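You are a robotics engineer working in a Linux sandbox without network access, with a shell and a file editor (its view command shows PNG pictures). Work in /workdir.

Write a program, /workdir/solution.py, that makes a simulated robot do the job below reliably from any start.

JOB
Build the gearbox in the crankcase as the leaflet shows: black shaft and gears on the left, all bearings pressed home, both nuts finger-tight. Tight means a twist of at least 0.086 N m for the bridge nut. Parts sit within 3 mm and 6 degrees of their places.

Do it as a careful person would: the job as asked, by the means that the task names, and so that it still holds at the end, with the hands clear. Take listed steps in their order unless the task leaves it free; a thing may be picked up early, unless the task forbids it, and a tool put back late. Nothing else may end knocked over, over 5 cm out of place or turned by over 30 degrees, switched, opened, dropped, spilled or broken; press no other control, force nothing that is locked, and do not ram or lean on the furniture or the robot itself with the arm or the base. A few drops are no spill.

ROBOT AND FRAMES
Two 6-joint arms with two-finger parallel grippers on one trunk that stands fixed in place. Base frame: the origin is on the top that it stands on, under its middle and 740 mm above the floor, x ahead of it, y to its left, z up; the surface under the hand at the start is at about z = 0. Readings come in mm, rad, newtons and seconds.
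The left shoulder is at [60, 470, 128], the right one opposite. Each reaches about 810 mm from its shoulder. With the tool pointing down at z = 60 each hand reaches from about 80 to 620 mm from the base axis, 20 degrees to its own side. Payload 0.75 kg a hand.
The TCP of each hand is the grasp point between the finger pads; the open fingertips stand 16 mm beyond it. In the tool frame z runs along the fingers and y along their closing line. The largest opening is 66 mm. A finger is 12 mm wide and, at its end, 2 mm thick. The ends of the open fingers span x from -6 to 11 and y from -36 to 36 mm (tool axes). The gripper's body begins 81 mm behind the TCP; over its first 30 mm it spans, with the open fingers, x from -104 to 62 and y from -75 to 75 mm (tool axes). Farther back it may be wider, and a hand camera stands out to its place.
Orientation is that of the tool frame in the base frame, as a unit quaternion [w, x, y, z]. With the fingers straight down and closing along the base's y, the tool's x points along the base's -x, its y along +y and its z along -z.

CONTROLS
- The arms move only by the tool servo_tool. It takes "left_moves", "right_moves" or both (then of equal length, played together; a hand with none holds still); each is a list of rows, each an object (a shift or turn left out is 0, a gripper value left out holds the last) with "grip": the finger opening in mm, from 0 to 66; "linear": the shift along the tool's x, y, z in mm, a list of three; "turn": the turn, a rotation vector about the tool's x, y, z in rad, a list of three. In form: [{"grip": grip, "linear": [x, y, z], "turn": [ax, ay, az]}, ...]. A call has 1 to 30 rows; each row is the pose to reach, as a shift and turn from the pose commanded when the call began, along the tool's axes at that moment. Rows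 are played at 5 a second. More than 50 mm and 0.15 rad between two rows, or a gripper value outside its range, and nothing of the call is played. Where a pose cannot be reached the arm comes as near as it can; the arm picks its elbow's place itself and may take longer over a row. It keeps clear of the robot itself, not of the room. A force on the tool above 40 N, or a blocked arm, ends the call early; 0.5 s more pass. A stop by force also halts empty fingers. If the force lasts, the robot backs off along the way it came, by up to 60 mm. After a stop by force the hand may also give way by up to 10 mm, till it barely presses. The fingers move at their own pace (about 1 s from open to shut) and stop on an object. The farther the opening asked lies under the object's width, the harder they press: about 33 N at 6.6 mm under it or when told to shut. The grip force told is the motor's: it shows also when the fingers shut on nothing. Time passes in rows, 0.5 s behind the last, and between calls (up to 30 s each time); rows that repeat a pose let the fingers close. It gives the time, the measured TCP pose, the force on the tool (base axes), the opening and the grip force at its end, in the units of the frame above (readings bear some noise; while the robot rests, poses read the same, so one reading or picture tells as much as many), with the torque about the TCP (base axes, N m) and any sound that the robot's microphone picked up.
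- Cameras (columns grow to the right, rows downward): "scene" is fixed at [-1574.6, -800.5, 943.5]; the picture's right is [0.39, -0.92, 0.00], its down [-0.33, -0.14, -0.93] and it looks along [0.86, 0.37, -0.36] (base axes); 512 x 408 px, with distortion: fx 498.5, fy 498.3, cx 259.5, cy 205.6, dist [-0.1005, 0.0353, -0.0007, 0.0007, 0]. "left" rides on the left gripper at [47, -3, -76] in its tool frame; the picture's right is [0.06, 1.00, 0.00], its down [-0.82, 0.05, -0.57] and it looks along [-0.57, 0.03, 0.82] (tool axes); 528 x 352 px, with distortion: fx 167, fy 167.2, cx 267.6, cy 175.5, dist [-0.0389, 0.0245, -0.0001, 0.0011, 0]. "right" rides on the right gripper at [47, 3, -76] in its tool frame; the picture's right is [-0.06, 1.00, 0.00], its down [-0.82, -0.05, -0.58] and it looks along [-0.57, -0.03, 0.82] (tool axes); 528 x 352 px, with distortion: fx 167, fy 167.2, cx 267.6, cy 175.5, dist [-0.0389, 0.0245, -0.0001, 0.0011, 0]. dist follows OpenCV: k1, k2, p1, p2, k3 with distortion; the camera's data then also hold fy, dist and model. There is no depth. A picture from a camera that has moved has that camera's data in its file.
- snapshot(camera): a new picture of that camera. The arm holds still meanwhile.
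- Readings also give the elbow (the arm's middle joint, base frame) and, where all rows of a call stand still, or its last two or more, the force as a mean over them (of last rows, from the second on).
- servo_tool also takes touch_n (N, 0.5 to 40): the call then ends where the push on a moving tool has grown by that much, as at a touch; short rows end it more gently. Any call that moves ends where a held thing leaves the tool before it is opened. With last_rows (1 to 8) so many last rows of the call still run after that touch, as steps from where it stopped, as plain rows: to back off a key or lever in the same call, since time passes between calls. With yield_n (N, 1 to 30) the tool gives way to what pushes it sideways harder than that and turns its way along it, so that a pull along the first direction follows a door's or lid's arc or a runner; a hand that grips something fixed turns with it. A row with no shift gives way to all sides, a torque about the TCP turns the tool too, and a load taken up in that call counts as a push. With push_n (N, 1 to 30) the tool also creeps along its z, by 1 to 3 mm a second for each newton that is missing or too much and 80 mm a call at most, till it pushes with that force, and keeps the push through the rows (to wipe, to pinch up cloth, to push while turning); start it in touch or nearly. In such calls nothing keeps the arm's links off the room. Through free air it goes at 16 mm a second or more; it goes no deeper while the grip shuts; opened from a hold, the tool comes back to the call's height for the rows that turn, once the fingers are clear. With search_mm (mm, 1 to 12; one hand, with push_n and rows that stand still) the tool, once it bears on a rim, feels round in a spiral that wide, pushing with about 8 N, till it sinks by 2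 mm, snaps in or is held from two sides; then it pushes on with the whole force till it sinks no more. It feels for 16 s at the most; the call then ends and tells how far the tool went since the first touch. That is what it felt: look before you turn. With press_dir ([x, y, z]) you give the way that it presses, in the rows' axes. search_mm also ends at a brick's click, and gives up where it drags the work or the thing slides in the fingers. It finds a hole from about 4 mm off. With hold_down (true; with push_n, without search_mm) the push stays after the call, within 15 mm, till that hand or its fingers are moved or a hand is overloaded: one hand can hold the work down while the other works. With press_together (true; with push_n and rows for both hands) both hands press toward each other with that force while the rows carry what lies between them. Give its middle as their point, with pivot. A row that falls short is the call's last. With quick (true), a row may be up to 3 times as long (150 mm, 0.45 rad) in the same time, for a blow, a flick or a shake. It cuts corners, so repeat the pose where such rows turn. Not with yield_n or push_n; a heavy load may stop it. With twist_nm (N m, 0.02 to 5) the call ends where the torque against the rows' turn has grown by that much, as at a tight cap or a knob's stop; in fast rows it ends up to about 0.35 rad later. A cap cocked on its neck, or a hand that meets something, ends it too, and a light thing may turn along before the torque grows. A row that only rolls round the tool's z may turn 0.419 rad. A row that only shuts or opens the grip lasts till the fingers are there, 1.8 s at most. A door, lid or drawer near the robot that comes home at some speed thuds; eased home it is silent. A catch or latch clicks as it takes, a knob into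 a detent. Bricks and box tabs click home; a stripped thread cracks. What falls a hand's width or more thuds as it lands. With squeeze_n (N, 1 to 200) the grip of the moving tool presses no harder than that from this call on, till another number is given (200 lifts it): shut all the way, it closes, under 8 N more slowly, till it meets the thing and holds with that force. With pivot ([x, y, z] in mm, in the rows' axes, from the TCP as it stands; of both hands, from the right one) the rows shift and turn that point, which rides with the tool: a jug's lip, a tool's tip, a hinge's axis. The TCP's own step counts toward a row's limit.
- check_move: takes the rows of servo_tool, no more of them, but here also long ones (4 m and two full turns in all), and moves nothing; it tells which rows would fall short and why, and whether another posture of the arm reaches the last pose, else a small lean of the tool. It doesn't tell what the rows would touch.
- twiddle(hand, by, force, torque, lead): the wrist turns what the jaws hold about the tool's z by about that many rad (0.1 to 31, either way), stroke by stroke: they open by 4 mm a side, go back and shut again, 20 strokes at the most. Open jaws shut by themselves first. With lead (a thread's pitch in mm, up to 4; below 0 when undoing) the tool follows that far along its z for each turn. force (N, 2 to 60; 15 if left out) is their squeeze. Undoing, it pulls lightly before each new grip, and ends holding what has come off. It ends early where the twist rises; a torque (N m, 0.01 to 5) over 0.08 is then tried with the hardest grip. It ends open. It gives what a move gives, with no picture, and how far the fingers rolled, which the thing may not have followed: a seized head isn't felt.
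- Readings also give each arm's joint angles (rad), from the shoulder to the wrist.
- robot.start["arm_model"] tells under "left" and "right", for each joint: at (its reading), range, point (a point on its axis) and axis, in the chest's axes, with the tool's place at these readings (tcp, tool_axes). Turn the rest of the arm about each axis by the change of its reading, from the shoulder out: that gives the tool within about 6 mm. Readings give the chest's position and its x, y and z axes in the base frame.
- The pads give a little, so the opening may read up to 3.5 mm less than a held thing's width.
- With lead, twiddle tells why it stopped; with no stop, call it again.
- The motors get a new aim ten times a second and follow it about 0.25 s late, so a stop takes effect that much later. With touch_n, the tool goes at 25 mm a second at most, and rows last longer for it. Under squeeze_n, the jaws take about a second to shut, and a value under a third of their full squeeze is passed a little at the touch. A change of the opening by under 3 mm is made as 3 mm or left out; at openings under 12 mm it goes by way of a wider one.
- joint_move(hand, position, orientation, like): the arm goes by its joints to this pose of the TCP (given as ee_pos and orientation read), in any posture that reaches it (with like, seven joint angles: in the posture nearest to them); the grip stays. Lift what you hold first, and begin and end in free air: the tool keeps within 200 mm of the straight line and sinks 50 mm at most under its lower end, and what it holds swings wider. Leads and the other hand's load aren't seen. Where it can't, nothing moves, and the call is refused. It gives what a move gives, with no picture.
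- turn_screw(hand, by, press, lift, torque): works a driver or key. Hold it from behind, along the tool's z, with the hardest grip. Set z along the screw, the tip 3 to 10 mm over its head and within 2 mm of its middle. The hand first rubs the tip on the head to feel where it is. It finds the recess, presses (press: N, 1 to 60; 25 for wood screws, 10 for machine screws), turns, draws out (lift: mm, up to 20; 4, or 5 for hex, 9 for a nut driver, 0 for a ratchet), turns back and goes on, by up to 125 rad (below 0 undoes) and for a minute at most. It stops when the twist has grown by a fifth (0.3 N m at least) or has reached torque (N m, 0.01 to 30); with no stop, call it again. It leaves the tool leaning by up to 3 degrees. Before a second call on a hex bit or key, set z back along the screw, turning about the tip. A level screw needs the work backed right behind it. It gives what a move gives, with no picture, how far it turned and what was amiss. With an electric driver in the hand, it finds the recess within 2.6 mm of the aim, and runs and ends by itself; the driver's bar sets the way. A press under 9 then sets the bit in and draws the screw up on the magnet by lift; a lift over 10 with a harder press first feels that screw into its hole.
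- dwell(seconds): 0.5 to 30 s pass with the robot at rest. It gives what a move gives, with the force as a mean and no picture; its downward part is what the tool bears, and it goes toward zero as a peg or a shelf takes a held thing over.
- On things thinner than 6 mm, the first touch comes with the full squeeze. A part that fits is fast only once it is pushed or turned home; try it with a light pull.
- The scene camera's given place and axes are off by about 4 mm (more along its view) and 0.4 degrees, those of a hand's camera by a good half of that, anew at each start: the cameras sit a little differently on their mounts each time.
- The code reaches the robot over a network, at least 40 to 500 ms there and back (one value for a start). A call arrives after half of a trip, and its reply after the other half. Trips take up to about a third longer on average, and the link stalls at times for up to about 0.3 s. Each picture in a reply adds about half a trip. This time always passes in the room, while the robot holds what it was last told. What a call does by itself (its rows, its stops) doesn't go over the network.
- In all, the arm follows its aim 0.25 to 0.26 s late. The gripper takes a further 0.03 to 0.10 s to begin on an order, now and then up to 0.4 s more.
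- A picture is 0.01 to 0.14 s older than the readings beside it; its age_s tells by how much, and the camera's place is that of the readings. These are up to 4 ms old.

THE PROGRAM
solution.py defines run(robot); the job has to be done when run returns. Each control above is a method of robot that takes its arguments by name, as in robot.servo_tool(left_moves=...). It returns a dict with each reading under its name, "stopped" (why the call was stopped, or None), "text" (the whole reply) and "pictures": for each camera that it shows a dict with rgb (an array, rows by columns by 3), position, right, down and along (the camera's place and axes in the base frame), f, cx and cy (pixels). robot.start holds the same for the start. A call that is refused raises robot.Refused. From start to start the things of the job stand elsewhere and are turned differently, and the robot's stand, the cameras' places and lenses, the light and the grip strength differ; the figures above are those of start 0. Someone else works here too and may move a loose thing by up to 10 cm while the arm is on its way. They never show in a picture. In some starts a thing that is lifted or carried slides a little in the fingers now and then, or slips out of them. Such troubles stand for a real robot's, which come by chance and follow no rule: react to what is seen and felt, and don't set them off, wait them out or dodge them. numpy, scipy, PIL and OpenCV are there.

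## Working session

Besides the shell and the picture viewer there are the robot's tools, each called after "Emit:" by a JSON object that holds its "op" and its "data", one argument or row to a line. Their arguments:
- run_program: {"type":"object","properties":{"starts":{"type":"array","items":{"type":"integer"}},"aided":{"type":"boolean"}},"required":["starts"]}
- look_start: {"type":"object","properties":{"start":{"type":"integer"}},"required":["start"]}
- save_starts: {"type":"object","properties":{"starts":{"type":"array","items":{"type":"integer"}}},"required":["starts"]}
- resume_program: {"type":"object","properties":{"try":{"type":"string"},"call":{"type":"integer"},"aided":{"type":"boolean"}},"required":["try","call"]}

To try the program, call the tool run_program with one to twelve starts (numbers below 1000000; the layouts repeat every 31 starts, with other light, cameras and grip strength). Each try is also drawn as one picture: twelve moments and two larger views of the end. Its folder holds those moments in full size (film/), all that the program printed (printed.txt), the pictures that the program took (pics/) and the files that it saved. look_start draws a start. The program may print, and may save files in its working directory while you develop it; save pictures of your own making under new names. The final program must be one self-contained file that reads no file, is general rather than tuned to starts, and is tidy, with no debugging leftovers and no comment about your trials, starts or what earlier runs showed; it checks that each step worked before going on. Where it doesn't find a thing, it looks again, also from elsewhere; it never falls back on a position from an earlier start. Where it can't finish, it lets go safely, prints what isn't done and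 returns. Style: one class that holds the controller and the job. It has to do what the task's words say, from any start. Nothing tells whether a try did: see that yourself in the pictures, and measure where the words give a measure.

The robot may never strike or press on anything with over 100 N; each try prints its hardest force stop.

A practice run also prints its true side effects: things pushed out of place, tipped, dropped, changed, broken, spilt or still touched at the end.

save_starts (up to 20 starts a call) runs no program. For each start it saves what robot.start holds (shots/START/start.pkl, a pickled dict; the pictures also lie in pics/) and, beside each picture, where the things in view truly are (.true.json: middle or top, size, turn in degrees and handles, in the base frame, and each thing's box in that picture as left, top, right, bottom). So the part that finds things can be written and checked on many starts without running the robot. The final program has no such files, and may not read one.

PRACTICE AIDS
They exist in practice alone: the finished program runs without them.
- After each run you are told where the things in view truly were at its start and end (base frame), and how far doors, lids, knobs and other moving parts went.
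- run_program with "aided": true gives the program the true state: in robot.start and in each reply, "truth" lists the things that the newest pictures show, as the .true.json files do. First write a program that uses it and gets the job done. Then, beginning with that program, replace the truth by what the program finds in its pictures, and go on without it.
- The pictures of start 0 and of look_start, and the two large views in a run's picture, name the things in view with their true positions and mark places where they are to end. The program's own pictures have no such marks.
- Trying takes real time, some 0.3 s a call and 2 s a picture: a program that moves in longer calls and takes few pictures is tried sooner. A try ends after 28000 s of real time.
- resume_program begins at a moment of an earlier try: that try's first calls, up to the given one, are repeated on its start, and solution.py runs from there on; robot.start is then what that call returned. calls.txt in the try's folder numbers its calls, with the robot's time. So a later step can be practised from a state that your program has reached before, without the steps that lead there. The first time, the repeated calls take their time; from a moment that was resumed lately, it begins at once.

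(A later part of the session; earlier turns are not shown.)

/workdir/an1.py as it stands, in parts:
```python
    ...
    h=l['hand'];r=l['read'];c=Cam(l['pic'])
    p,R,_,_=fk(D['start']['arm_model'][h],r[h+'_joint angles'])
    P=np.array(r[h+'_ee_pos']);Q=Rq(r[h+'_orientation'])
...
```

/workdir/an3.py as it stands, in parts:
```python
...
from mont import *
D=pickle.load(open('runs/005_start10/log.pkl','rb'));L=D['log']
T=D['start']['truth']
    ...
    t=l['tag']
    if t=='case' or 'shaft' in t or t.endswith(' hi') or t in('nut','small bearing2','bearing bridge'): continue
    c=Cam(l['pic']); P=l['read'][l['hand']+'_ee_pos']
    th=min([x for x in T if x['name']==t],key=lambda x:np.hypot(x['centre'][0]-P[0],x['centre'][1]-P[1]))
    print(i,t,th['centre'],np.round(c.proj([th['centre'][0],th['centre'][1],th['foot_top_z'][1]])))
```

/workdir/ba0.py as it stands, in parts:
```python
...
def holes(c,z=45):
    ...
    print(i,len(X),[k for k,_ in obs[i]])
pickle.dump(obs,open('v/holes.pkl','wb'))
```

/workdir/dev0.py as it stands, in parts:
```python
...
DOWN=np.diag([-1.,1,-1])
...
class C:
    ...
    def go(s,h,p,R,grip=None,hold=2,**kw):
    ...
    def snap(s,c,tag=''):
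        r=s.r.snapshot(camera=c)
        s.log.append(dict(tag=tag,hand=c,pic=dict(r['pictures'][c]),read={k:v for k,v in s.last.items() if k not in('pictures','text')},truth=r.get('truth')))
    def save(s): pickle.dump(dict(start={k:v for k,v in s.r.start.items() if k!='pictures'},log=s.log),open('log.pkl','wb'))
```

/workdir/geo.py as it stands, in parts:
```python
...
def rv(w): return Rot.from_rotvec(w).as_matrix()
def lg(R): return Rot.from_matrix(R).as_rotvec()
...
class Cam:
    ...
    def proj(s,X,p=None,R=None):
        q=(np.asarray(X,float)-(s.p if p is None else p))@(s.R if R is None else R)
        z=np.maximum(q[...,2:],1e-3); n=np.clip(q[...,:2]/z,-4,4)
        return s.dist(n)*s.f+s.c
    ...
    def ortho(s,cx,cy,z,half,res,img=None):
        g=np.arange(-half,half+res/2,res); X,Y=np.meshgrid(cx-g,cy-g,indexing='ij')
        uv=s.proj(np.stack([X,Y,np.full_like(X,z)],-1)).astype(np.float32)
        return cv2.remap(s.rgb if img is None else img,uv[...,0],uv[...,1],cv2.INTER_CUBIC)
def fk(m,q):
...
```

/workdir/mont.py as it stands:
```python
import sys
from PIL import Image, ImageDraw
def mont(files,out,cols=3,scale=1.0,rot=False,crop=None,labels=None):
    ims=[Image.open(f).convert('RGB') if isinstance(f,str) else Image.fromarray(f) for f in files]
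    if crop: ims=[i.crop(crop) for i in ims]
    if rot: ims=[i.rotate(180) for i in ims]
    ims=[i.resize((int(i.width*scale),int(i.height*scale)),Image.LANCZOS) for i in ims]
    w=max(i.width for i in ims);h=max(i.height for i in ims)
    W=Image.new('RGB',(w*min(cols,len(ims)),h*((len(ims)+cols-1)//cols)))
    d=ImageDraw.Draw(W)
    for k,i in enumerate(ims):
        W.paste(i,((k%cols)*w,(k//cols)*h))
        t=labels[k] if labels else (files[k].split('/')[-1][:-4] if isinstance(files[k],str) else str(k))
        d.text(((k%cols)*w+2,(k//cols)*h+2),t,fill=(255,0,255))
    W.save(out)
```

```bash
cd /workdir; cat > ba1.py <<'E'
from geo import *
from mont import *
import sys
D=pickle.load(open('runs/005_start10/log.pkl','rb'));L=D['log'];T=D['start']['truth']
HO=pickle.load(open('v/holes.pkl','rb'))
H=np.array([[224,112.5],[223.5,22],[238,-66.5],[330.5,-66],[347,21.5],[433.5,32.5],[414.5,115],[366,127],[305,134.5]])
SP={'white ringed silver gear':((1,1,1),21.5,26),'red ringed silver gear':((1,-1,0),18.5,22.5),'yellow ringed silver gear':((.5,.5,-1),15.5,20),'blue ringed silver gear':((-1,0,1),13,17.5),
'red ringed black gear':((1,-1,0),10.5,13),'yellow ringed black gear':((.5,.5,-1),11,16),'blue ringed black gear':((-1,0,1),14,18.5),'large bearing':((-1,-1,-1),9,14),'small bearing':((1,-1,0),8,12),'brass spacer':((1,0,-1),9,12)}
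def ring(c,t,search):
    w,a,b=SP[t['name']]; x,y=t['centre'][:2]; z=t['foot_top_z'][1]
    uv=c.proj([x,y,z]); d=np.array([x,y,z])-c.p
    if not(20<uv[0]<508 and 5<uv[1]<340) or np.linalg.norm(d)>420 or d@c.R[:,2]<20 or -d[2]/np.linalg.norm(d)<0.5: return
    n=int((b+1.5)*2); half=n/2+search
    o=c.ortho(x,y,z,half,0.5).astype(np.float32); f=o@np.array(w,np.float32)
    g=np.arange(-n,n+1)*.5; r=np.hypot(*np.meshgrid(g,g))
    tp=cv2.GaussianBlur(((r>a)&(r<b)).astype(np.float32),(0,0),1.5); m=((r<b+1.5)&(r>a-2.5)).astype(np.float32)
    s=np.nan_to_num(cv2.matchTemplate(f,tp,cv2.TM_CCOEFF_NORMED,mask=m),nan=0,posinf=0,neginf=0)
    i,j=np.unravel_index(s.argmax(),s.shape)
    if s[i,j]<(0.6 if search>10 else 0.75) or not(0<i<s.shape[0]-1 and 0<j<s.shape[1]-1): return
    di=(s[i+1,j]-s[i-1,j])/2/(2*s[i,j]-s[i+1,j]-s[i-1,j]); dj=(s[i,j+1]-s[i,j-1])/2/(2*s[i,j]-s[i,j+1]-s[i,j-1])
    return c.proj([x+search-(i+di)*.5,y+search-(j+dj)*.5,z])
def truecam(l,prm):
    h=l['hand'];m=D['start']['arm_model'][h];q=np.array(l['read'][h+'_joint angles']);c=Cam(l['pic'])
    return c
cams=[Cam(l['pic']) for l in L]; P0=[(c.p.copy(),c.R.copy()) for c in cams]
parts=[t for t in T if t['name'] in SP]
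X0=np.array([[*t['centre'][:2],t['foot_top_z'][1]] for t in parts],float)
J=[fk(D['start']['arm_model'][l['hand']],l['read'][l['hand']+'_joint angles']) for l in L]
def kin(i,off):
    p,R=P0[i];_,_,ax,pt=J[i]
    for j in range(6,-1,-1):
        Q=rv(ax[j]*off[j]); p=Q@(p-pt[j])+pt[j]; R=Q@R
    return p,R
from scipy.sparse import lil_matrix
x=None
for it,(search,sp,sr) in enumerate([(30,.5,.003),(12,2,.01),(4,5,.03),(3,10,.05)]):
    O=[]
    for i,c in enumerate(cams):
        for k,t in enumerate(parts):
            uv=ring(c,t,search)
            if uv is not None: O.append((i,9+k,uv))
        O+= [(i,k,uv) for k,uv in HO.get(i,[])]
    N=len(L);nP=len(parts)
    oi=np.array([o[0] for o in O]);ok=np.array([o[1] for o in O]);ouv=np.array([o[2] for o in O])
    if x is None: x=np.r_[np.zeros(14),H.ravel(),45,np.zeros(2*nP),np.zeros(6*N)]
    def unpack(x):
        X=np.r_[np.c_[x[14:32].reshape(9,2),np.full(9,x[32])],X0+np.c_[x[33:33+2*nP].reshape(-1,2),np.zeros(nP)]]
        e=x[33+2*nP:].reshape(N,6); PR=[]
        for i in range(N):
            p,R=kin(i,x[:7] if L[i]['hand']=='left' else x[7:14]); PR.append((p+e[i,:3],rv(e[i,3:])@R))
        return X,e,PR
    def res(x):
        X,e,PR=unpack(x); r=np.zeros((len(O),2))
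        for i in range(N):
            m=oi==i
            if m.any(): r[m]=cams[i].proj(X[ok[m]],*PR[i])-ouv[m]
        return np.r_[r.ravel()/0.3,x[:14]/0.1,x[33:33+2*nP]/0.3,(e/np.r_[[sp]*3,[sr]*3]).ravel()]
    S=lil_matrix((2*len(O)+14+2*nP+6*N,len(x)))
    for n,(i,k,_) in enumerate(O):
        o=0 if L[i]['hand']=='left' else 7
        cols=list(range(o,o+7))+([14+2*k,15+2*k,32] if k<9 else [33+2*(k-9),34+2*(k-9)])+list(range(33+2*nP+6*i,39+2*nP+6*i))
        for cc in cols: S[2*n,cc]=1;S[2*n+1,cc]=1
    for n in range(14): S[2*len(O)+n,n]=1
    for n in range(2*nP+6*N): S[2*len(O)+14+n,33+n]=1
    from scipy.optimize._numdiff import approx_derivative
    for _ in range(12):
        r=res(x); Jm=approx_derivative(res,x,method='2-point',sparsity=S).toarray(); w=np.ones(len(r)); n2=2*len(O)
        w[:n2]=1/np.sqrt(1+np.repeat((r[:n2].reshape(-1,2)**2).sum(1),2)/(9 if it else 200))
        x=x-np.linalg.lstsq(Jm*w[:,None],r*w,rcond=None)[0]
    X,e,PR=unpack(x); r=res(x)[:2*len(O)].reshape(-1,2)*.3
    for c,(p,R) in zip(cams,PR): c.p,c.R=p,R
    d=np.linalg.norm(r,axis=1)
    print(it,len(O),'med px',np.median(d).round(2),'>1.5:',(d>1.5).sum(),'offs',np.degrees(x[:14]).round(2),'z',x[32].round(2))
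print(X[:9].round(2))
n=np.bincount(oi[d<1.5],minlength=N)
pickle.dump((PR,n,X),open('v/ba.pkl','wb'))
for i in range(N):
    if n[i]>=5 and i%2==0: print(i,L[i]['hand'][0],n[i],np.round(L[i]['read'][L[i]['hand']+'_ee_pos']),'tot',(PR[i][0]-P0[i][0]).round(1),np.degrees(lg(PR[i][1]@P0[i][1].T)).round(1),'res',e[i,:3].round(1),np.degrees(e[i,3:]).round(1))
E
time python3 ba1.py
```

```text
0 294 med px 0.27 >1.5: 5 offs [-1.3   0.16 -0.   -0.71  0.97  3.16 -1.91  0.26 -1.34  0.    1.54  1.68
 -3.62 -2.54] z 47.61
1 348 med px 0.11 >1.5: 0 offs [-1.36  0.2   0.   -0.83  0.99  3.21 -2.15  0.19 -1.38  0.    1.4   1.85
 -3.46 -2.44] z 45.62
2 327 med px 0.07 >1.5: 0 offs [-1.35  0.28  0.   -0.93  0.98  3.29 -2.21  0.21 -1.33  0.    1.29  1.86
 -3.33 -2.42] z 45.42
3 326 med px 0.07 >1.5: 0 offs [-1.34  0.29  0.   -0.93  0.96  3.3  -2.16  0.23 -1.29  0.    1.2   1.79
 -3.28 -2.37] z 45.39
[[218.76 132.74  45.39]
 [217.15  39.52  45.39]
 [230.88 -49.03  45.39]
 [321.94 -48.67  45.39]
 [341.14  37.57  45.39]
 [425.15  47.08  45.39]
 [411.12 129.89  45.39]
 [357.32 146.19  45.39]
 [302.51 153.6   45.39]]
2 l 5 [355. 341. 133.] tot [5.4 7.2 4.3] [-0.1  2.8 -0.4] res [5.7 0.9 1. ] [-0.3 -0.   0.1]
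10 l 5 [144. 306. 153.] tot [3.2 8.1 7.5] [ 2.3  2.6 -0.6] res [3.  3.3 2. ] [0.4 0.5 0. ]
26 l 11 [279.  38. 200.] tot [2.  8.2 3.8] [ 2.3  1.9 -0.9] res [-4.  -1.1 -0.3] [ 0.3 -0.2 -0.1]
28 l 8 [280.  36. 130.] tot [1.7 8.6 4. ] [ 2.2  1.8 -0.7] res [-4.6  0.  -0.2] [ 0.3 -0.3  0. ]
30 l 10 [282.  37. 188.] tot [ 3.9 10.6  4.5] [ 1.8  1.8 -1. ] res [-2.7  1.5 -0.5] [-0.  -0.4 -0.1]
32 l 7 [283.  38. 132.] tot [ 4.2 10.6  4.6] [ 1.8  1.9 -0.7] res [-2.4  2.2 -0.3] [-0.  -0.3  0. ]
34 l 7 [283.  35. 190.] tot [8.7 9.1 4.2] [ 1.8  2.3 -1. ] res [1.9 0.5 0.1] [-0.   0.2 -0.1]
36 l 6 [278.  37. 131.] tot [ 7.5 10.3  3.7] [ 1.7  2.1 -0.7] res [ 0.5  2.4 -0.5] [-0.2 -0.   0. ]
38 l 7 [280.  34. 191.] tot [9.5 7.1 2.4] [ 1.8  2.3 -1. ] res [ 2.9 -1.  -0.1] [-0.1  0.1 -0.1]
40 l 6 [280.  35. 130.] tot [9.2 7.8 2.3] [ 1.8  2.2 -0.7] res [ 2.4  0.3 -0.3] [-0.1  0.1  0. ]
56 r 12 [282.  24. 198.] tot [-3.7  1.1 17.5] [ 6.1 -1.1  3.2] res [ 0.4 -2.1 10.4] [ 2.4 -1.1 -0.1]
58 r 7 [280.  32. 143.] tot [-4.8  0.3  3.5] [3.6 0.  2.8] res [-0.5 -2.7 -3.2] [-0.2 -0.2  0. ]
60 r 9 [305.  37. 149.] tot [-3.3  0.9  3.5] [ 3.6 -0.1  3.1] res [-0.3 -2.9 -3. ] [-0.2 -0.1 -0.1]
62 r 9 [279.  36. 136.] tot [-2.7  2.3  1.7] [3.6 0.1 2.8] res [-0.  -1.5 -2.7] [-0.2 -0.2 -0. ]
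64 r 10 [286.  46. 166.] tot [-1.   6.1 -5.2] [1.7 0.8 3.2] res [  0.7   1.1 -10. ] [-2.   0.7 -0. ]
66 r 6 [282.  37. 126.] tot [-2.5  4.8  0.7] [3.8 0.2 2.8] res [-0.6 -0.8 -2.6] [-0.1 -0.1  0. ]
68 r 7 [279.  49. 160.] tot [-1.1  8.6 -2.6] [2.8 0.5 3.2] res [ 0.1  1.7 -6.7] [-1.   0.4  0. ]
70 r 8 [276.  39. 140.] tot [-4.6  6.3  1.6] [3.9 0.2 2.8] res [-2.  -0.8 -2.5] [ 0.1 -0.1 -0. ]
real	0m14.081s
user	0m20.068s
sys	0m0.440s
```

```bash
cd /workdir; cat >> ba1.py <<'E'
pickle.dump((oi[d<1.5],ouv[d<1.5],X[ok][d<1.5]),open('v/obs.pkl','wb'))
E
python3 ba1.py >/dev/null; cat > ba2.py <<'E'
from geo import *
np.set_printoptions(linewidth=200,suppress=True)
D=pickle.load(open('runs/005_start10/log.pkl','rb'));L=D['log']
oi,ouv,X=pickle.load(open('v/obs.pkl','rb'))
cams=[Cam(l['pic']) for l in L]
J=[fk(D['start']['arm_model'][l['hand']],l['read'][l['hand']+'_joint angles']) for l in L]
def grav(i):
    p,R,ax,pt=J[i]; pts=[(pt[1]+pt[3])/2,(pt[3]+pt[5])/2,p-R[:,2]*110]; m=[0.9,0.9,0.8]; first=[1,3,6]
    t=np.zeros(7)
    for j in range(7):
        for k in range(3):
            if j<=[1,4,6][k]: t[j]+=ax[j]@np.cross(pts[k]-pt[j],[0,0,-9.81*m[k]])/1000
    return t
G=np.array([grav(i) for i in range(len(L))])
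def kin(i,off,mt):
    c=cams[i];p,R=c.p+c.R@mt[:3],c.R@rv(mt[3:]);_,_,ax,pt=J[i]
    for j in range(6,-1,-1):
        Q=rv(ax[j]*off[j]); p=Q@(p-pt[j])+pt[j]; R=Q@R
    return p,R
for h in ('left','right'):
  I=[i for i,l in enumerate(L) if l['hand']==h and (oi==i).sum()>0 and i not in (56,57,60,61,64,65,68,69,59,63,67,71)]
  for mode in (0,1,2):
    def res(x):
        r=[]
        for n,i in enumerate(I):
            off=x[:7]+(x[13:20]*G[i] if mode else 0)+(x[20+7*n:27+7*n] if mode==2 else 0)
            r.append((cams[i].proj(X[oi==i],*kin(i,off,x[7:13]))-ouv[oi==i]).ravel()/0.15)
        return np.r_[np.concatenate(r),x[:7]/.1,x[7:10]/3,x[10:13]/.005,x[13:20]/.02,x[20:]/.003]
    s=least_squares(res,np.zeros(20+(7*len(I) if mode==2 else 0)),x_scale='jac',max_nfev=8); x=s.x; m=2*sum((oi==i).sum() for i in I)
    print(h,mode,'rms px',(s.fun[:m].std()*.15).round(2),'off',np.degrees(x[:7]).round(2),'mount',x[7:10].round(1),np.degrees(x[10:13]).round(2),'comp deg/Nm',np.degrees(x[13:20]).round(2))
  E=np.degrees(x[20:].reshape(-1,7)); print(E.std(0).round(2))
  if h=='left':
    for n,i in enumerate(I):
      if (oi==i).sum()>=5: print(i,(oi==i).sum(),np.round(L[i]['read'][h+'_joint angles'],2),E[n].round(2),G[i].round(1))
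E
python3 ba2.py
```

```text
left 0 rms px 11.15 off [-0.03  0.01  0.    0.08 -0.03  0.11 -0.02] mount [ 0.2 -0.4 -0.6] [0.13 0.02 0.05] comp deg/Nm [0. 0. 0. 0. 0. 0. 0.]
left 1 rms px 11.0 off [-0.02  0.01  0.    0.08 -0.03  0.1  -0.02] mount [ 0.2 -0.4 -0.6] [0.12 0.02 0.05] comp deg/Nm [ 0.    0.    0.    0.02 -0.05  0.31 -0.01]
left 2 rms px 10.49 off [-0.02  0.01 -0.    0.06 -0.02  0.08 -0.02] mount [ 0.2 -0.3 -0.4] [0.09 0.01 0.04] comp deg/Nm [ 0.    0.    0.    0.02 -0.03  0.22 -0.01]
[0.03 0.05 0.   0.03 0.04 0.02 0.1 ]
2 5 [ 0.41 -0.08  0.    1.98 -0.    1.23 -1.15] [ 0.    0.05 -0.    0.04 -0.01  0.06 -0.09] [0.  4.3 0.  3.5 0.  0.  0. ]
10 5 [ 1.1  -0.58  0.    2.35 -0.    1.36  1.1 ] [-0.03  0.12  0.    0.06 -0.01  0.09  0.07] [0.  1.2 0.  3.6 0.  0.  0. ]
26 11 [ 1.11  0.46  0.    1.01 -0.03  1.67  1.11] [-0.    0.02  0.    0.1   0.    0.08  0.08] [ 0.   7.6  0.   3.7  0.  -0.   0. ]
27 8 [1.01 0.58 0.   0.81 0.   1.75 1.01] [-0.01  0.   -0.    0.09 -0.01  0.08  0.08] [ 0.   8.1  0.   3.6 -0.   0.  -0. ]
28 8 [1.1  0.48 0.   1.2  0.   1.47 1.1 ] [-0.01 -0.    0.    0.07 -0.01  0.09  0.04] [ 0.   7.7  0.   3.6 -0.  -0.   0. ]
29 6 [1.01 0.53 0.   1.06 0.   1.52 1.01] [-0.02  0.01 -0.    0.06 -0.03  0.08  0.08] [ 0.   8.   0.   3.7 -0.   0.  -0. ]
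30 10 [ 1.1   0.48  0.    1.01 -0.    1.67  0.32] [-0.01  0.02 -0.    0.07 -0.01  0.08  0.01] [ 0.   7.7  0.   3.7  0.  -0.  -0. ]
31 9 [ 1.07  0.73  0.    0.49 -0.    1.9   0.28] [ 0.01  0.    0.    0.1   0.01  0.09 -0.07] [0.  8.6 0.  3.5 0.  0.  0. ]
32 7 [1.09 0.48 0.   1.21 0.   1.47 0.3 ] [-0.04 -0.    0.    0.07 -0.05  0.08  0.13] [ 0.   7.7  0.   3.6 -0.  -0.  -0. ]
33 7 [1.07 0.64 0.   0.87 0.   1.61 0.3 ] [-0.01 -0.   -0.    0.06 -0.03  0.08  0.03] [ 0.   8.5  0.   3.7 -0.   0.   0. ]
34 7 [ 1.1   0.48  0.    1.   -0.    1.66 -0.47] [-0.03  0.01  0.    0.08 -0.04  0.08  0.06] [ 0.   7.7  0.   3.7  0.  -0.  -0. ]
35 5 [ 1.15  0.7   0.    0.57 -0.    1.86 -0.44] [-0.03  0.05 -0.    0.08 -0.04  0.08  0.09] [0.  8.5 0.  3.5 0.  0.  0. ]
36 6 [ 1.1   0.48  0.    1.21 -0.    1.47 -0.46] [-0.04 -0.03  0.    0.05 -0.05  0.08  0.16] [ 0.   7.7  0.   3.6  0.  -0.  -0. ]
37 6 [ 1.14  0.63  0.    0.89  0.    1.6  -0.44] [-0.03  0.02 -0.    0.06 -0.04  0.08  0.06] [ 0.   8.4  0.   3.7 -0.   0.   0. ]
38 7 [ 1.1   0.48  0.    1.01 -0.    1.66 -1.25] [-0.02  0.05 -0.    0.08 -0.03  0.08 -0.1 ] [ 0.   7.7  0.   3.7  0.  -0.  -0. ]
39 7 [ 1.2   0.52  0.    0.9  -0.    1.72 -1.17] [-0.03  0.03 -0.    0.09 -0.04  0.08 -0.09] [0.  7.9 0.  3.6 0.  0.  0. ]
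40 6 [ 1.1   0.49  0.    1.2   0.    1.47 -1.25] [-0.03  0.01 -0.    0.07 -0.06  0.08 -0.13] [ 0.   7.7  0.   3.6 -0.  -0.  -0. ]
41 8 [ 1.19  0.5   0.    1.11  0.    1.51 -1.16] [-0.04 -0.02  0.    0.09 -0.07  0.08 -0.14] [ 0.   7.8  0.   3.7 -0.   0.   0. ]
right 0 rms px 9.06 off [ 0.12 -0.13 -0.   -0.14  0.2  -0.21 -0.41] mount [ 0.9  0.3 -0.1] [-0.08  0.26 -0.02] comp deg/Nm [0. 0. 0. 0. 0. 0. 0.]
right 1 rms px 8.86 off [ 0.11 -0.1  -0.   -0.12  0.19 -0.18 -0.38] mount [ 0.8  0.3 -0.1] [-0.06  0.25 -0.02] comp deg/Nm [-0.   -0.01 -0.   -0.04  2.27  9.51 -0.01]
right 2 rms px 7.87 off [ 0.09 -0.08  0.   -0.09  0.15 -0.14 -0.29] mount [ 0.6  0.2 -0.1] [-0.05  0.19 -0.01] comp deg/Nm [ 0.   -0.01  0.   -0.03  1.76  7.4  -0.01]
[0.05 0.08 0.   0.04 0.04 0.04 0.22]
```

```bash
cd /workdir; cat >> geo.py <<'E'
def gn(res,x,it=6,eps=1e-5):
    x=np.array(x,float)
    for _ in range(it):
        r=res(x); J=np.stack([(res(x+eps*e)-r)/eps for e in np.eye(len(x))],1)
        x=x-np.linalg.lstsq(J,r,rcond=None)[0]
    class S: pass
    s=S(); s.x=x; s.fun=res(x); s.J=J; return s
E
sed -i 's/s=least_squares(res,np.zeros(20+(7\*len(I) if mode==2 else 0)),x_scale=.jac.,max_nfev=8)/s=gn(res,np.zeros(20+(7*len(I) if mode==2 else 0)),4)/' ba2.py; python3 ba2.py
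```

```text
left 0 rms px 1.77 off [-1.1   0.44  0.   -0.76  0.88  2.97  0.83] mount [ 5.7  1.8 -1.9] [ 0.35 -1.72  1.83] comp deg/Nm [0. 0. 0. 0. 0. 0. 0.]
left 1 rms px 1.73 off [-1.11 -0.53 -0.    0.25  0.88  2.73  0.67] mount [ 4.9  2.3 -1.3] [ 0.57 -1.54  1.82] comp deg/Nm [ 0.    0.1  -0.   -0.19 -0.65  0.51 -0.26]
left 2 rms px 0.12 off [-1.27  0.74  0.   -1.52  1.05  2.81 -2.03] mount [ 1.4  1.1 -3.4] [-0.39  0.07  0.08] comp deg/Nm [ 0.   -0.05  0.    0.29 -0.31 -0.56  0.  ]
[0.25 0.13 0.   0.23 0.19 0.23 0.15]
2 5 [ 0.41 -0.08  0.    1.98 -0.    1.23 -1.15] [-0.27  0.27  0.   -0.62 -0.19 -0.03 -0.16] [0.  4.3 0.  3.5 0.  0.  0. ]
10 5 [ 1.1  -0.58  0.    2.35 -0.    1.36  1.1 ] [-0.38  0.08 -0.   -0.04 -0.21  0.2  -0.19] [0.  1.2 0.  3.6 0.  0.  0. ]
26 11 [ 1.11  0.46  0.    1.01 -0.03  1.67  1.11] [ 0.27  0.07 -0.    0.01  0.09  0.1   0.19] [ 0.   7.6  0.   3.7  0.  -0.   0. ]
27 8 [1.01 0.58 0.   0.81 0.   1.75 1.01] [ 0.25  0.05 -0.   -0.07  0.18  0.04  0.12] [ 0.   8.1  0.   3.6 -0.   0.  -0. ]
28 8 [1.1  0.48 0.   1.2  0.   1.47 1.1 ] [ 0.32 -0.03 -0.    0.16  0.    0.02  0.28] [ 0.   7.7  0.   3.6 -0.  -0.   0. ]
29 6 [1.01 0.53 0.   1.06 0.   1.52 1.01] [ 0.25  0.07 -0.   -0.02  0.17 -0.01  0.14] [ 0.   8.   0.   3.7 -0.   0.  -0. ]
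30 10 [ 1.1   0.48  0.    1.01 -0.    1.67  0.32] [ 0.21 -0.08  0.    0.3  -0.1   0.06  0.11] [ 0.   7.7  0.   3.7  0.  -0.  -0. ]
31 9 [ 1.07  0.73  0.    0.49 -0.    1.9   0.28] [ 0.3   0.05 -0.    0.13 -0.13  0.13  0.07] [0.  8.6 0.  3.5 0.  0.  0. ]
32 7 [1.09 0.48 0.   1.21 0.   1.47 0.3 ] [ 0.06 -0.17  0.    0.38  0.09  0.02  0.  ] [ 0.   7.7  0.   3.6 -0.  -0.  -0. ]
33 7 [1.07 0.64 0.   0.87 0.   1.61 0.3 ] [ 0.21 -0.01 -0.    0.18 -0.01  0.08  0.13] [ 0.   8.5  0.   3.7 -0.   0.   0. ]
34 7 [ 1.1   0.48  0.    1.   -0.    1.66 -0.47] [-0.06  0.01  0.    0.08 -0.05  0.16 -0.19] [ 0.   7.7  0.   3.7  0.  -0.  -0. ]
35 5 [ 1.15  0.7   0.    0.57 -0.    1.86 -0.44] [-0.03  0.05 -0.    0.13 -0.01  0.15 -0.2 ] [0.  8.5 0.  3.5 0.  0.  0. ]
36 6 [ 1.1   0.48  0.    1.21 -0.    1.47 -0.46] [-0.07 -0.07 -0.    0.26 -0.07  0.12 -0.11] [ 0.   7.7  0.   3.6  0.  -0.  -0. ]
37 6 [ 1.14  0.63  0.    0.89  0.    1.6  -0.44] [-0.02 -0.   -0.    0.18 -0.01  0.2  -0.07] [ 0.   8.4  0.   3.7 -0.   0.   0. ]
38 7 [ 1.1   0.48  0.    1.01 -0.    1.66 -1.25] [-0.12  0.08  0.   -0.06 -0.22  0.04 -0.25] [ 0.   7.7  0.   3.7  0.  -0.  -0. ]
39 7 [ 1.2   0.52  0.    0.9  -0.    1.72 -1.17] [-0.09  0.02  0.    0.13 -0.22  0.05 -0.23] [0.  7.9 0.  3.6 0.  0.  0. ]
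40 6 [ 1.1   0.49  0.    1.2   0.    1.47 -1.25] [-0.12  0.04 -0.    0.07 -0.29  0.02 -0.14] [ 0.   7.7  0.   3.6 -0.  -0.  -0. ]
41 8 [ 1.19  0.5   0.    1.11  0.    1.51 -1.16] [-0.11 -0.12  0.    0.33 -0.21 -0.03 -0.13] [ 0.   7.8  0.   3.7 -0.   0.   0. ]
right 0 rms px 1.3 off [-0.32 -0.65 -0.    0.41  2.84 -2.4  -2.85] mount [-0.6 -3.  -0.4] [-1.04 -0.19 -0.27] comp deg/Nm [0. 0. 0. 0. 0. 0. 0.]
right 1 rms px 1.26 off [-0.37 -2.69 -0.    1.75  2.88 -2.32 -2.93] mount [ 0.2 -5.4  4.4] [-0.83 -0.41 -0.36] comp deg/Nm [ 0.    0.15 -0.   -0.29  0.06  1.81  0.01]
right 2 rms px 0.1 off [ 0.25 -3.56  0.    1.97  1.93 -2.7  -2.33] mount [-0.9 -4.1  3.8] [ 0.08 -0.28 -0.2 ] comp deg/Nm [ 0.    0.24  0.   -0.29  0.11  0.23 -0.  ]
[0.22 0.07 0.   0.13 0.17 0.14 0.09]
```

```bash
cd /workdir; cat > solution.py <<'E'
import sys; sys.path.insert(0,'/workdir')
from dev0 import *
def run(robot):
    c=C(robot); h='left'
    c.go(h,[300,250,250],DOWN); c.go(h,[275,38,175],DOWN); c.go(h,[275,38,175],DOWN); c.snap(h,'0')
    def play(rows,tag,**kw):
        c.last=robot.servo_tool(left_moves=[dict(linear=list(map(float,r[:3])),turn=list(map(float,r[3:])) or [0,0,0]) for r in rows],**kw); c.snap(h,tag)
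    E=np.eye(3); Z=np.zeros(3)
    for k in range(3):
        for s in (1,-1): play([s*20*E[k]]*3+[s*10*E[k],Z,Z,Z],f'plain {k} {s}')
    for k in range(3):
        for s in (1,-1): play([np.r_[Z,s*.1*E[k]]]*3+[np.r_[Z,s*.05*E[k]],Z,Z,Z],f'turn {k} {s}')
    D=np.array([1,1,1.])
    for k in range(3):
        for s in (1,-1): play([s*20*E[k]]*3+[s*10*E[k],Z]+[a*D for a in (8,8,-7,-7,6,6,-5,-5,4,4,-3,-3,2,2,-1,-1)]+[Z,Z],f'dither {k} {s}')
    for k in range(3):
        for st in [1]*6+[-1]*10: play([st*E[k]]*2,f'step {k} {st}')
    c.last=robot.dwell(seconds=3); c.snap(h,'dwell')
    c.save()
E
cat >> geo.py <<'E'
_g=np.arange(-12,13)*0.5; _r=np.hypot(*np.meshgrid(_g,_g))
def hole_at(c,X,search=5):
    o=c.ortho(X[0],X[1],X[2],6+search,0.5).astype(np.float32).mean(2)
    t=cv2.GaussianBlur((_r>2.6).astype(np.float32),(0,0),1.3); m=(_r<6).astype(np.float32)
    s=np.nan_to_num(cv2.matchTemplate(o,t,cv2.TM_CCOEFF_NORMED,mask=m),nan=0,posinf=0,neginf=0)
    i,j=np.unravel_index(s.argmax(),s.shape)
    if s[i,j]<0.8 or not(0<i<s.shape[0]-1 and 0<j<s.shape[1]-1): return
    di=(s[i+1,j]-s[i-1,j])/2/(2*s[i,j]-s[i+1,j]-s[i-1,j]); dj=(s[i,j+1]-s[i,j-1])/2/(2*s[i,j]-s[i,j+1]-s[i,j-1])
    return c.proj([X[0]+search-(i+di)*.5,X[1]+search-(j+dj)*.5,X[2]])
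E
```

```text
(no output)
```

Emit:
{"op": "run_program", "data": {
  "starts": [10]
}}

```text
start 10: the program ran to its end; ended at 160 s after 138 calls; force stops 0; side effects: none; picture: runs/006_start10/film.png
truly, at the start (base frame, mm): main shaft middle [354.0, 311.0, 42.0], turned 119.0 degrees; output shaft middle [412.0, 221.0, 56.0], turned -92.0 degrees; white ringed silver gear middle [219.0, -167.0, 6.0], turned -88.0 degrees; red ringed black gear middle [204.0, 312.0, 6.0], turned 91.0 degrees; red ringed silver gear middle [401.0, -78.0, 6.0], turned -102.0 degrees; yellow ringed black gear middle [131.0, 308.0, 6.0], turned 60.0 degrees; yellow ringed silver gear middle [86.0, -167.0, 6.0], turned -108.0 degrees; blue ringed black gear middle [135.0, 206.0, 6.0], turned -47.0 degrees; blue ringed silver gear middle [147.0, -255.0, 6.0], turned -17.0 degrees; brass spacer middle [420.0, 367.0, 4.0], turned 89.0 degrees; brass spacer middle [208.0, 503.0, 4.0], turned 165.0 degrees; bearing bridge middle [541.0, -202.0, 5.0], turned 165.0 degrees; front sprocket middle [368.0, -415.0, 6.0], turned -142.0 degrees; large bearing middle [345.0, 212.0, 5.0], turned -71.0 degrees; large bearing middle [256.0, 221.0, 5.0], turned 83.0 degrees; small bearing middle [292.0, 371.0, 4.0], turned -73.0 degrees
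truly, at the end (base frame, mm): main shaft middle [354.0, 311.0, 42.0], turned 119.0 degrees; output shaft middle [412.0, 221.0, 56.0], turned -92.0 degrees; white ringed silver gear middle [219.0, -167.0, 6.0], turned -88.0 degrees; red ringed black gear middle [204.0, 312.0, 6.0], turned 91.0 degrees; red ringed silver gear middle [401.0, -78.0, 6.0], turned -102.0 degrees; yellow ringed black gear middle [131.0, 308.0, 6.0], turned 60.0 degrees; yellow ringed silver gear middle [86.0, -167.0, 6.0], turned -108.0 degrees; blue ringed black gear middle [135.0, 206.0, 6.0], turned -47.0 degrees; blue ringed silver gear middle [147.0, -255.0, 6.0], turned -17.0 degrees; brass spacer middle [420.0, 367.0, 4.0], turned 89.0 degrees; brass spacer middle [208.0, 503.0, 4.0], turned 165.0 degrees; bearing bridge middle [541.0, -202.0, 5.0], turned 165.0 degrees; front sprocket middle [368.0, -415.0, 6.0], turned -142.0 degrees; large bearing middle [345.0, 212.0, 5.0], turned -71.0 degrees; large bearing middle [256.0, 221.0, 5.0], turned 83.0 degrees; small bearing middle [292.0, 371.0, 4.0], turned -73.0 degrees
```

```bash
cd /workdir; cat > an4.py <<'E'
from geo import *
np.set_printoptions(linewidth=200,suppress=True)
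D=pickle.load(open('runs/006_start10/log.pkl','rb'));L=D['log']
PR,n,X=pickle.load(open('v/ba.pkl','rb'));H=X[:9]
base=None
for l in L:
    c=Cam(l['pic']);p0,R0=c.p.copy(),c.R.copy(); c.p=c.p+[2,8.4,4]; c.R=rv(np.radians([2.3,1.9,-.8]))@c.R
    for s in (7,2):
        O=[(h,hole_at(c,h,s)) for h in H]; O=[o for o in O if o[1] is not None]
        P=np.array([o[0] for o in O]);U=np.array([o[1] for o in O])
        x=gn(lambda x:(c.proj(P,c.p+x[:3],rv(x[3:])@c.R)-U).ravel(),np.zeros(6),4); c.p=c.p+x.x[:3]; c.R=rv(x.x[3:])@c.R
    r=l['read'];P=np.array(r['left_ee_pos']); t=c.p+c.R@R0.T@(P-p0); w=np.degrees(lg(c.R@R0.T))
    if base is None: base=(P,t-P,w,R0)
    print(l['tag'].ljust(12),len(O),'read',(P-base[0]).round(1),np.degrees(lg(R0@base[3].T)).round(1),'true-read',(t-P-base[1]).round(1),(w-base[2]).round(2),'F',r['left_wrist_force'])
E
python3 an4.py
```

```text
0            7 read [0. 0. 0.] [0. 0. 0.] true-read [0. 0. 0.] [0. 0. 0.] F [-0.4, 1.7, -0.3]
plain 0 1    7 read [-1.2  0.7  1.9] [-0.1 -0.   0.1] true-read [ 0.3 -0.2  0.3] [0.06 0.1  0.03] F [-3.2, 7.9, -2.5]
plain 0 -1   7 read [-0.2 -0.9 -9.1] [ 0.8  0.5 -0.2] true-read [ 0.5 -0.4  0.3] [0.04 0.17 0.02] F [4.9, -9.7, 1.8]
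plain 1 1    7 read [-1.   1.6  0.5] [-0.1 -0.  -0.2] true-read [ 0.5 -0.4 -0.1] [0.1  0.14 0.02] F [-2.9, 7.4, -2.0]
plain 1 -1   7 read [-2.4 -1.7 -8.3] [ 0.8  0.5 -0.1] true-read [ 0.4 -0.4 -0.1] [ 0.04  0.12 -0.02] F [5.3, -9.8, 2.2]
plain 2 1    7 read [-2.5 -1.1 -9.2] [ 0.9  0.5 -0.2] true-read [ 0.3 -0.2  0.1] [0.05 0.11 0.  ] F [-0.4, 0.4, -3.5]
plain 2 -1   7 read [-1.8 -2.6 -4.1] [ 0.5  0.3 -0.2] true-read [ 0.5 -0.6  0.3] [ 0.13  0.13 -0.  ] F [3.0, -7.2, 2.1]
turn 0 1     7 read [-1.3  1.4  2.1] [-0.5  0.3 -0. ] true-read [ 0.6 -0.1 -0.2] [0.05 0.13 0.01] F [-4.4, 6.9, -2.5]
turn 0 -1    7 read [-2.3 -1.8 -8.2] [ 0.7  0.7 -0.1] true-read [ 0.6 -0.3  0.2] [ 0.03  0.13 -0.02] F [4.9, -10.0, 1.6]
turn 1 1     7 read [-0.5 -1.3 -7.5] [ 0.4  0.7 -0.2] true-read [ 0.3 -0.5  0. ] [ 0.11  0.15 -0.04] F [5.1, -9.2, 1.3]
turn 1 -1    7 read [-2.7  0.6  1.7] [-0.3  0.1 -0.2] true-read [ 0.5 -0.4  0. ] [0.08 0.1  0.01] F [-3.9, 6.7, -2.7]
turn 2 1     7 read [-2.4  0.3  1.7] [-0.4  0.1 -0.4] true-read [ 0.2 -0.3 -0.1] [0.08 0.1  0.05] F [-1.1, 1.8, -0.8]
turn 2 -1    7 read [-2.8  0.7  1.6] [-0.2  0.3  0.1] true-read [ 0.2 -0.2  0.1] [-0.02  0.12 -0.03] F [-2.1, 4.2, -0.2]
dither 0 1   7 read [-2.3  0.3 -1.4] [-0.   0.4  0. ] true-read [ 0.4 -0.4 -0. ] [ 0.07  0.14 -0.01] F [-2.1, 3.5, -1.6]
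dither 0 -1  7 read [-1.1 -1.6 -2.2] [ 0.1  0.5 -0. ] true-read [ 0.4 -0.2  0.3] [-0.    0.08 -0.03] F [0.1, -0.1, 0.0]
dither 1 1   7 read [-1.6  0.5 -4.3] [ 0.3  0.6 -0. ] true-read [ 0.2 -0.3  0. ] [ 0.04  0.09 -0.02] F [1.8, -4.7, 0.4]
dither 1 -1  7 read [-2.9 -0.3 -5.1] [ 0.3  0.6 -0.1] true-read [ 0.6 -0.3 -0. ] [ 0.11  0.14 -0.02] F [1.7, -1.8, -0.5]
dither 2 1   7 read [-0.6 -0.1 -3.2] [0.2 0.5 0. ] true-read [ 0.3 -0.4  0. ] [ 0.01  0.17 -0.02] F [1.1, -2.4, 1.2]
dither 2 -1  7 read [-1.2  0.2 -4. ] [ 0.3  0.5 -0.1] true-read [ 0.3 -0.3  0.1] [0.02 0.09 0.01] F [0.1, -0.6, -0.4]
step 0 1     7 read [-1.1  0.1 -3.8] [ 0.2  0.5 -0.1] true-read [ 0.2 -0.2  0.1] [0.02 0.09 0.  ] F [1.6, -4.4, 1.9]
step 0 1     7 read [-1.1  0.1 -3.8] [ 0.2  0.5 -0.1] true-read [ 0.3 -0.3  0.1] [0.05 0.07 0.  ] F [2.8, -4.8, 1.5]
step 0 1     7 read [-2.  -0.4 -3.7] [ 0.2  0.5 -0. ] true-read [ 0.3 -0.5  0.3] [ 0.07  0.14 -0.01] F [2.5, -6.5, 1.2]
step 0 1     7 read [-2.5 -0.7 -3.7] [ 0.2  0.5 -0. ] true-read [ 0.1 -0.6  0.2] [0.07 0.05 0.  ] F [2.9, -5.6, 1.9]
step 0 1     7 read [-3.9 -0.1 -5.8] [ 0.4  0.6 -0. ] true-read [ 0.6 -0.2  0.1] [ 0.13  0.14 -0.  ] F [2.3, -5.0, 0.2]
step 0 1     7 read [-4.7 -0.3 -5.7] [ 0.4  0.6 -0. ] true-read [ 0.3 -0.   0. ] [0.05 0.08 0.02] F [3.7, -6.4, 1.8]
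step 0 -1    7 read [-4.8 -0.3 -5.6] [ 0.4  0.6 -0. ] true-read [ 0.4 -0.2 -0.1] [0.06 0.06 0.01] F [2.5, -5.0, 0.3]
step 0 -1    7 read [-4.9 -0.2 -5.4] [ 0.4  0.6 -0. ] true-read [ 0.4 -0.3 -0. ] [ 0.07  0.07 -0.  ] F [1.1, -3.0, -0.2]
step 0 -1    7 read [-4.9 -0.2 -5.2] [ 0.3  0.6 -0. ] true-read [ 0.4 -0.3 -0. ] [0.1  0.08 0.01] F [1.7, -2.0, 0.0]
step 0 -1    7 read [-4.8 -0.3 -5. ] [ 0.3  0.5 -0. ] true-read [ 0.6 -0.3  0.1] [0.   0.1  0.02] F [1.1, -1.2, -0.3]
step 0 -1    7 read [-4.  -0.1 -4.6] [ 0.3  0.5 -0.1] true-read [ 0.4 -0.3  0.1] [0.05 0.09 0.01] F [-1.4, 3.7, -2.2]
step 0 -1    7 read [-3.1 -0.7 -2.3] [ 0.   0.4 -0.1] true-read [ 0.4 -0.2  0.1] [-0.02  0.07  0.02] F [-3.2, 5.1, -1.8]
step 0 -1    7 read [-2.3 -0.5 -2.1] [-0.   0.4 -0.1] true-read [ 0.2 -0.3  0.1] [0.1  0.09 0.04] F [-1.8, 3.6, -1.9]
step 0 -1    7 read [-1.4 -0.2 -1.9] [-0.   0.4 -0.1] true-read [ 0.5 -0.8  0. ] [ 0.13  0.1  -0.01] F [-3.0, 3.4, -2.0]
step 0 -1    7 read [-0.5  0.2 -2. ] [-0.1  0.4 -0.1] true-read [ 0.2 -0.5  0.2] [ 0.07  0.07 -0.01] F [-2.6, 4.8, -2.4]
step 0 -1    7 read [ 0.1 -0.3  0.2] [-0.2  0.3 -0.1] true-read [ 0.5 -0.3  0.1] [ 0.04  0.12 -0.02] F [-2.6, 4.7, -1.8]
step 1 1     7 read [ 0.3 -0.2  0.2] [-0.2  0.3 -0.1] true-read [ 0.5 -0.4  0. ] [ 0.06  0.15 -0.02] F [0.7, -0.6, 0.8]
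step 1 1     7 read [1. 0. 0.] [-0.2  0.3 -0.1] true-read [ 0.6 -0.5  0.2] [ 0.06  0.16 -0.03] F [1.0, -3.9, 1.5]
step 1 1     7 read [ 1.4  0.7 -0.5] [-0.   0.4 -0.1] true-read [ 0.5 -0.5 -0.1] [ 0.03  0.14 -0.03] F [2.5, -4.6, 1.5]
step 1 1     7 read [ 1.2  1.6 -1.9] [ 0.1  0.4 -0.1] true-read [ 0.4 -0.3  0.1] [ 0.03  0.11 -0.03] F [2.7, -5.8, 2.6]
step 1 1     7 read [ 1.7  3.1 -4.4] [ 0.3  0.6 -0.1] true-read [ 0.  -0.5  0.4] [0.02 0.1  0.01] F [3.8, -7.3, 2.3]
step 1 1     7 read [ 2.   3.8 -5.4] [ 0.4  0.6 -0.1] true-read [ 0.4 -0.5  0. ] [ 0.01  0.13 -0.03] F [3.3, -8.1, 1.6]
step 1 -1    7 read [ 2.2  4.  -5.3] [ 0.4  0.6 -0.1] true-read [ 0.5 -0.5  0.1] [ 0.02  0.14 -0.02] F [2.9, -6.6, 0.7]
step 1 -1    7 read [ 2.2  4.  -5.1] [ 0.4  0.6 -0.1] true-read [ 0.4 -0.5  0.1] [ 0.04  0.12 -0.02] F [0.8, -1.6, -1.2]
step 1 -1    7 read [ 2.2  3.6 -4.3] [ 0.3  0.5 -0.1] true-read [ 0.2 -0.3  0.1] [-0.03  0.09  0.  ] F [-1.8, 3.1, -2.2]
step 1 -1    7 read [ 2.8  2.9 -1.6] [ 0.   0.4 -0.1] true-read [ 0.5 -0.5  0.1] [ 0.01  0.15 -0.02] F [-2.6, 3.7, -1.4]
step 1 -1    7 read [3.  2.3 0.2] [-0.2  0.3 -0.1] true-read [ 0.6 -0.3  0.1] [ 0.01  0.18 -0.04] F [-2.4, 6.8, -3.1]
step 1 -1    7 read [3.2 1.7 1.3] [-0.3  0.3 -0. ] true-read [ 0.5 -0.5 -0. ] [ 0.07  0.14 -0.06] F [-3.6, 6.7, -2.0]
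step 1 -1    7 read [3.3 0.9 1.9] [-0.3  0.2  0. ] true-read [ 0.4 -0.5 -0. ] [ 0.07  0.14 -0.06] F [-2.5, 7.5, -1.6]
step 1 -1    7 read [3.1 0.5 1.5] [-0.3  0.2 -0. ] true-read [ 0.5 -0.5 -0. ] [ 0.02  0.16 -0.04] F [-3.5, 7.5, -3.3]
step 1 -1    8 read [ 3.6 -0.5  1.9] [-0.3  0.2 -0. ] true-read [ 0.6 -0.1 -0.1] [-0.06  0.18 -0.01] F [-3.4, 7.9, -2.9]
step 1 -1    7 read [ 3.2 -2.   1.6] [-0.4  0.2 -0. ] true-read [ 0.4 -0.5  0.1] [ 0.08  0.14 -0.07] F [-2.5, 6.4, -3.3]
step 2 1     7 read [ 3.2 -2.2  1.7] [-0.4  0.2 -0. ] true-read [ 0.5 -0.8  0.1] [ 0.17  0.18 -0.07] F [-3.6, 6.9, -2.5]
step 2 1     7 read [ 3.5 -2.9  1.3] [-0.5  0.1 -0. ] true-read [ 0.5 -0.3 -0.2] [ 0.05  0.16 -0.07] F [0.4, -0.2, 1.8]
step 2 1     7 read [ 3.5 -3.   0.9] [-0.5  0.1  0. ] true-read [ 0.4 -0.4 -0.2] [ 0.1   0.16 -0.06] F [-0.2, 2.9, -0.4]
step 2 1     7 read [ 3.5 -3.3  0.5] [-0.5  0.1 -0. ] true-read [ 0.5 -0.4 -0.1] [ 0.08  0.13 -0.07] F [-0.4, 1.9, 1.3]
step 2 1     7 read [ 3.9 -3.9 -0.1] [-0.6  0.1 -0. ] true-read [ 0.2 -0.5  0. ] [ 0.07  0.12 -0.02] F [0.7, -1.5, 2.5]
step 2 1     7 read [ 3.6 -3.9 -1.3] [-0.6  0.1 -0. ] true-read [ 0.4 -0.3  0. ] [ 0.02  0.11 -0.05] F [1.0, -1.2, 1.9]
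step 2 -1    7 read [ 3.5 -3.9 -1.7] [-0.5  0.1 -0. ] true-read [ 0.4 -0.2  0. ] [ 0.    0.11 -0.04] F [1.3, -0.7, 2.5]
step 2 -1    7 read [ 3.7 -3.9 -2.1] [-0.5  0.1 -0. ] true-read [ 0.4 -0.2  0.1] [-0.01  0.12 -0.06] F [-1.3, 2.5, -0.3]
step 2 -1    7 read [ 3.6 -3.9 -2.2] [-0.5  0.2 -0. ] true-read [ 0.5 -0.5 -0.2] [ 0.06  0.14 -0.06] F [-1.3, 2.4, -0.6]
step 2 -1    7 read [ 3.3 -3.4 -2.2] [-0.3  0.2 -0. ] true-read [ 0.5 -0.4 -0. ] [ 0.04  0.15 -0.05] F [-1.7, 4.7, -1.9]
step 2 -1    7 read [ 3.  -2.4 -1.5] [-0.2  0.3 -0. ] true-read [ 0.3 -0.6 -0.1] [ 0.04  0.13 -0.07] F [-2.7, 5.0, -2.5]
step 2 -1    7 read [ 3.  -2.9 -0.2] [-0.2  0.3 -0. ] true-read [ 0.5 -0.4 -0.1] [ 0.07  0.16 -0.06] F [-2.6, 7.0, -2.8]
step 2 -1    7 read [ 3.  -2.7  0.6] [-0.1  0.3 -0. ] true-read [ 0.5 -0.3  0.2] [-0.01  0.09 -0.06] F [-3.1, 6.3, -3.1]
step 2 -1    7 read [ 3.1 -2.8  0.8] [-0.2  0.3 -0. ] true-read [ 0.6 -0.5  0.1] [ 0.08  0.13 -0.06] F [-3.0, 5.6, -3.0]
step 2 -1    7 read [ 2.8 -2.7  1.7] [-0.1  0.3 -0. ] true-read [ 0.5 -0.5 -0.1] [ 0.06  0.09 -0.07] F [-3.1, 6.2, -2.7]
step 2 -1    7 read [ 2.9 -2.8  3.8] [-0.2  0.3 -0. ] true-read [ 0.2 -0.4  0.1] [ 0.01  0.08 -0.08] F [-3.4, 6.7, -2.7]
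dwell        7 read [ 3.2 -3.5  4.2] [-0.2  0.3 -0.1] true-read [ 0.6 -0.7  0.1] [ 0.09  0.2  -0.08] F [-2.8, 6.0, -2.5]
```

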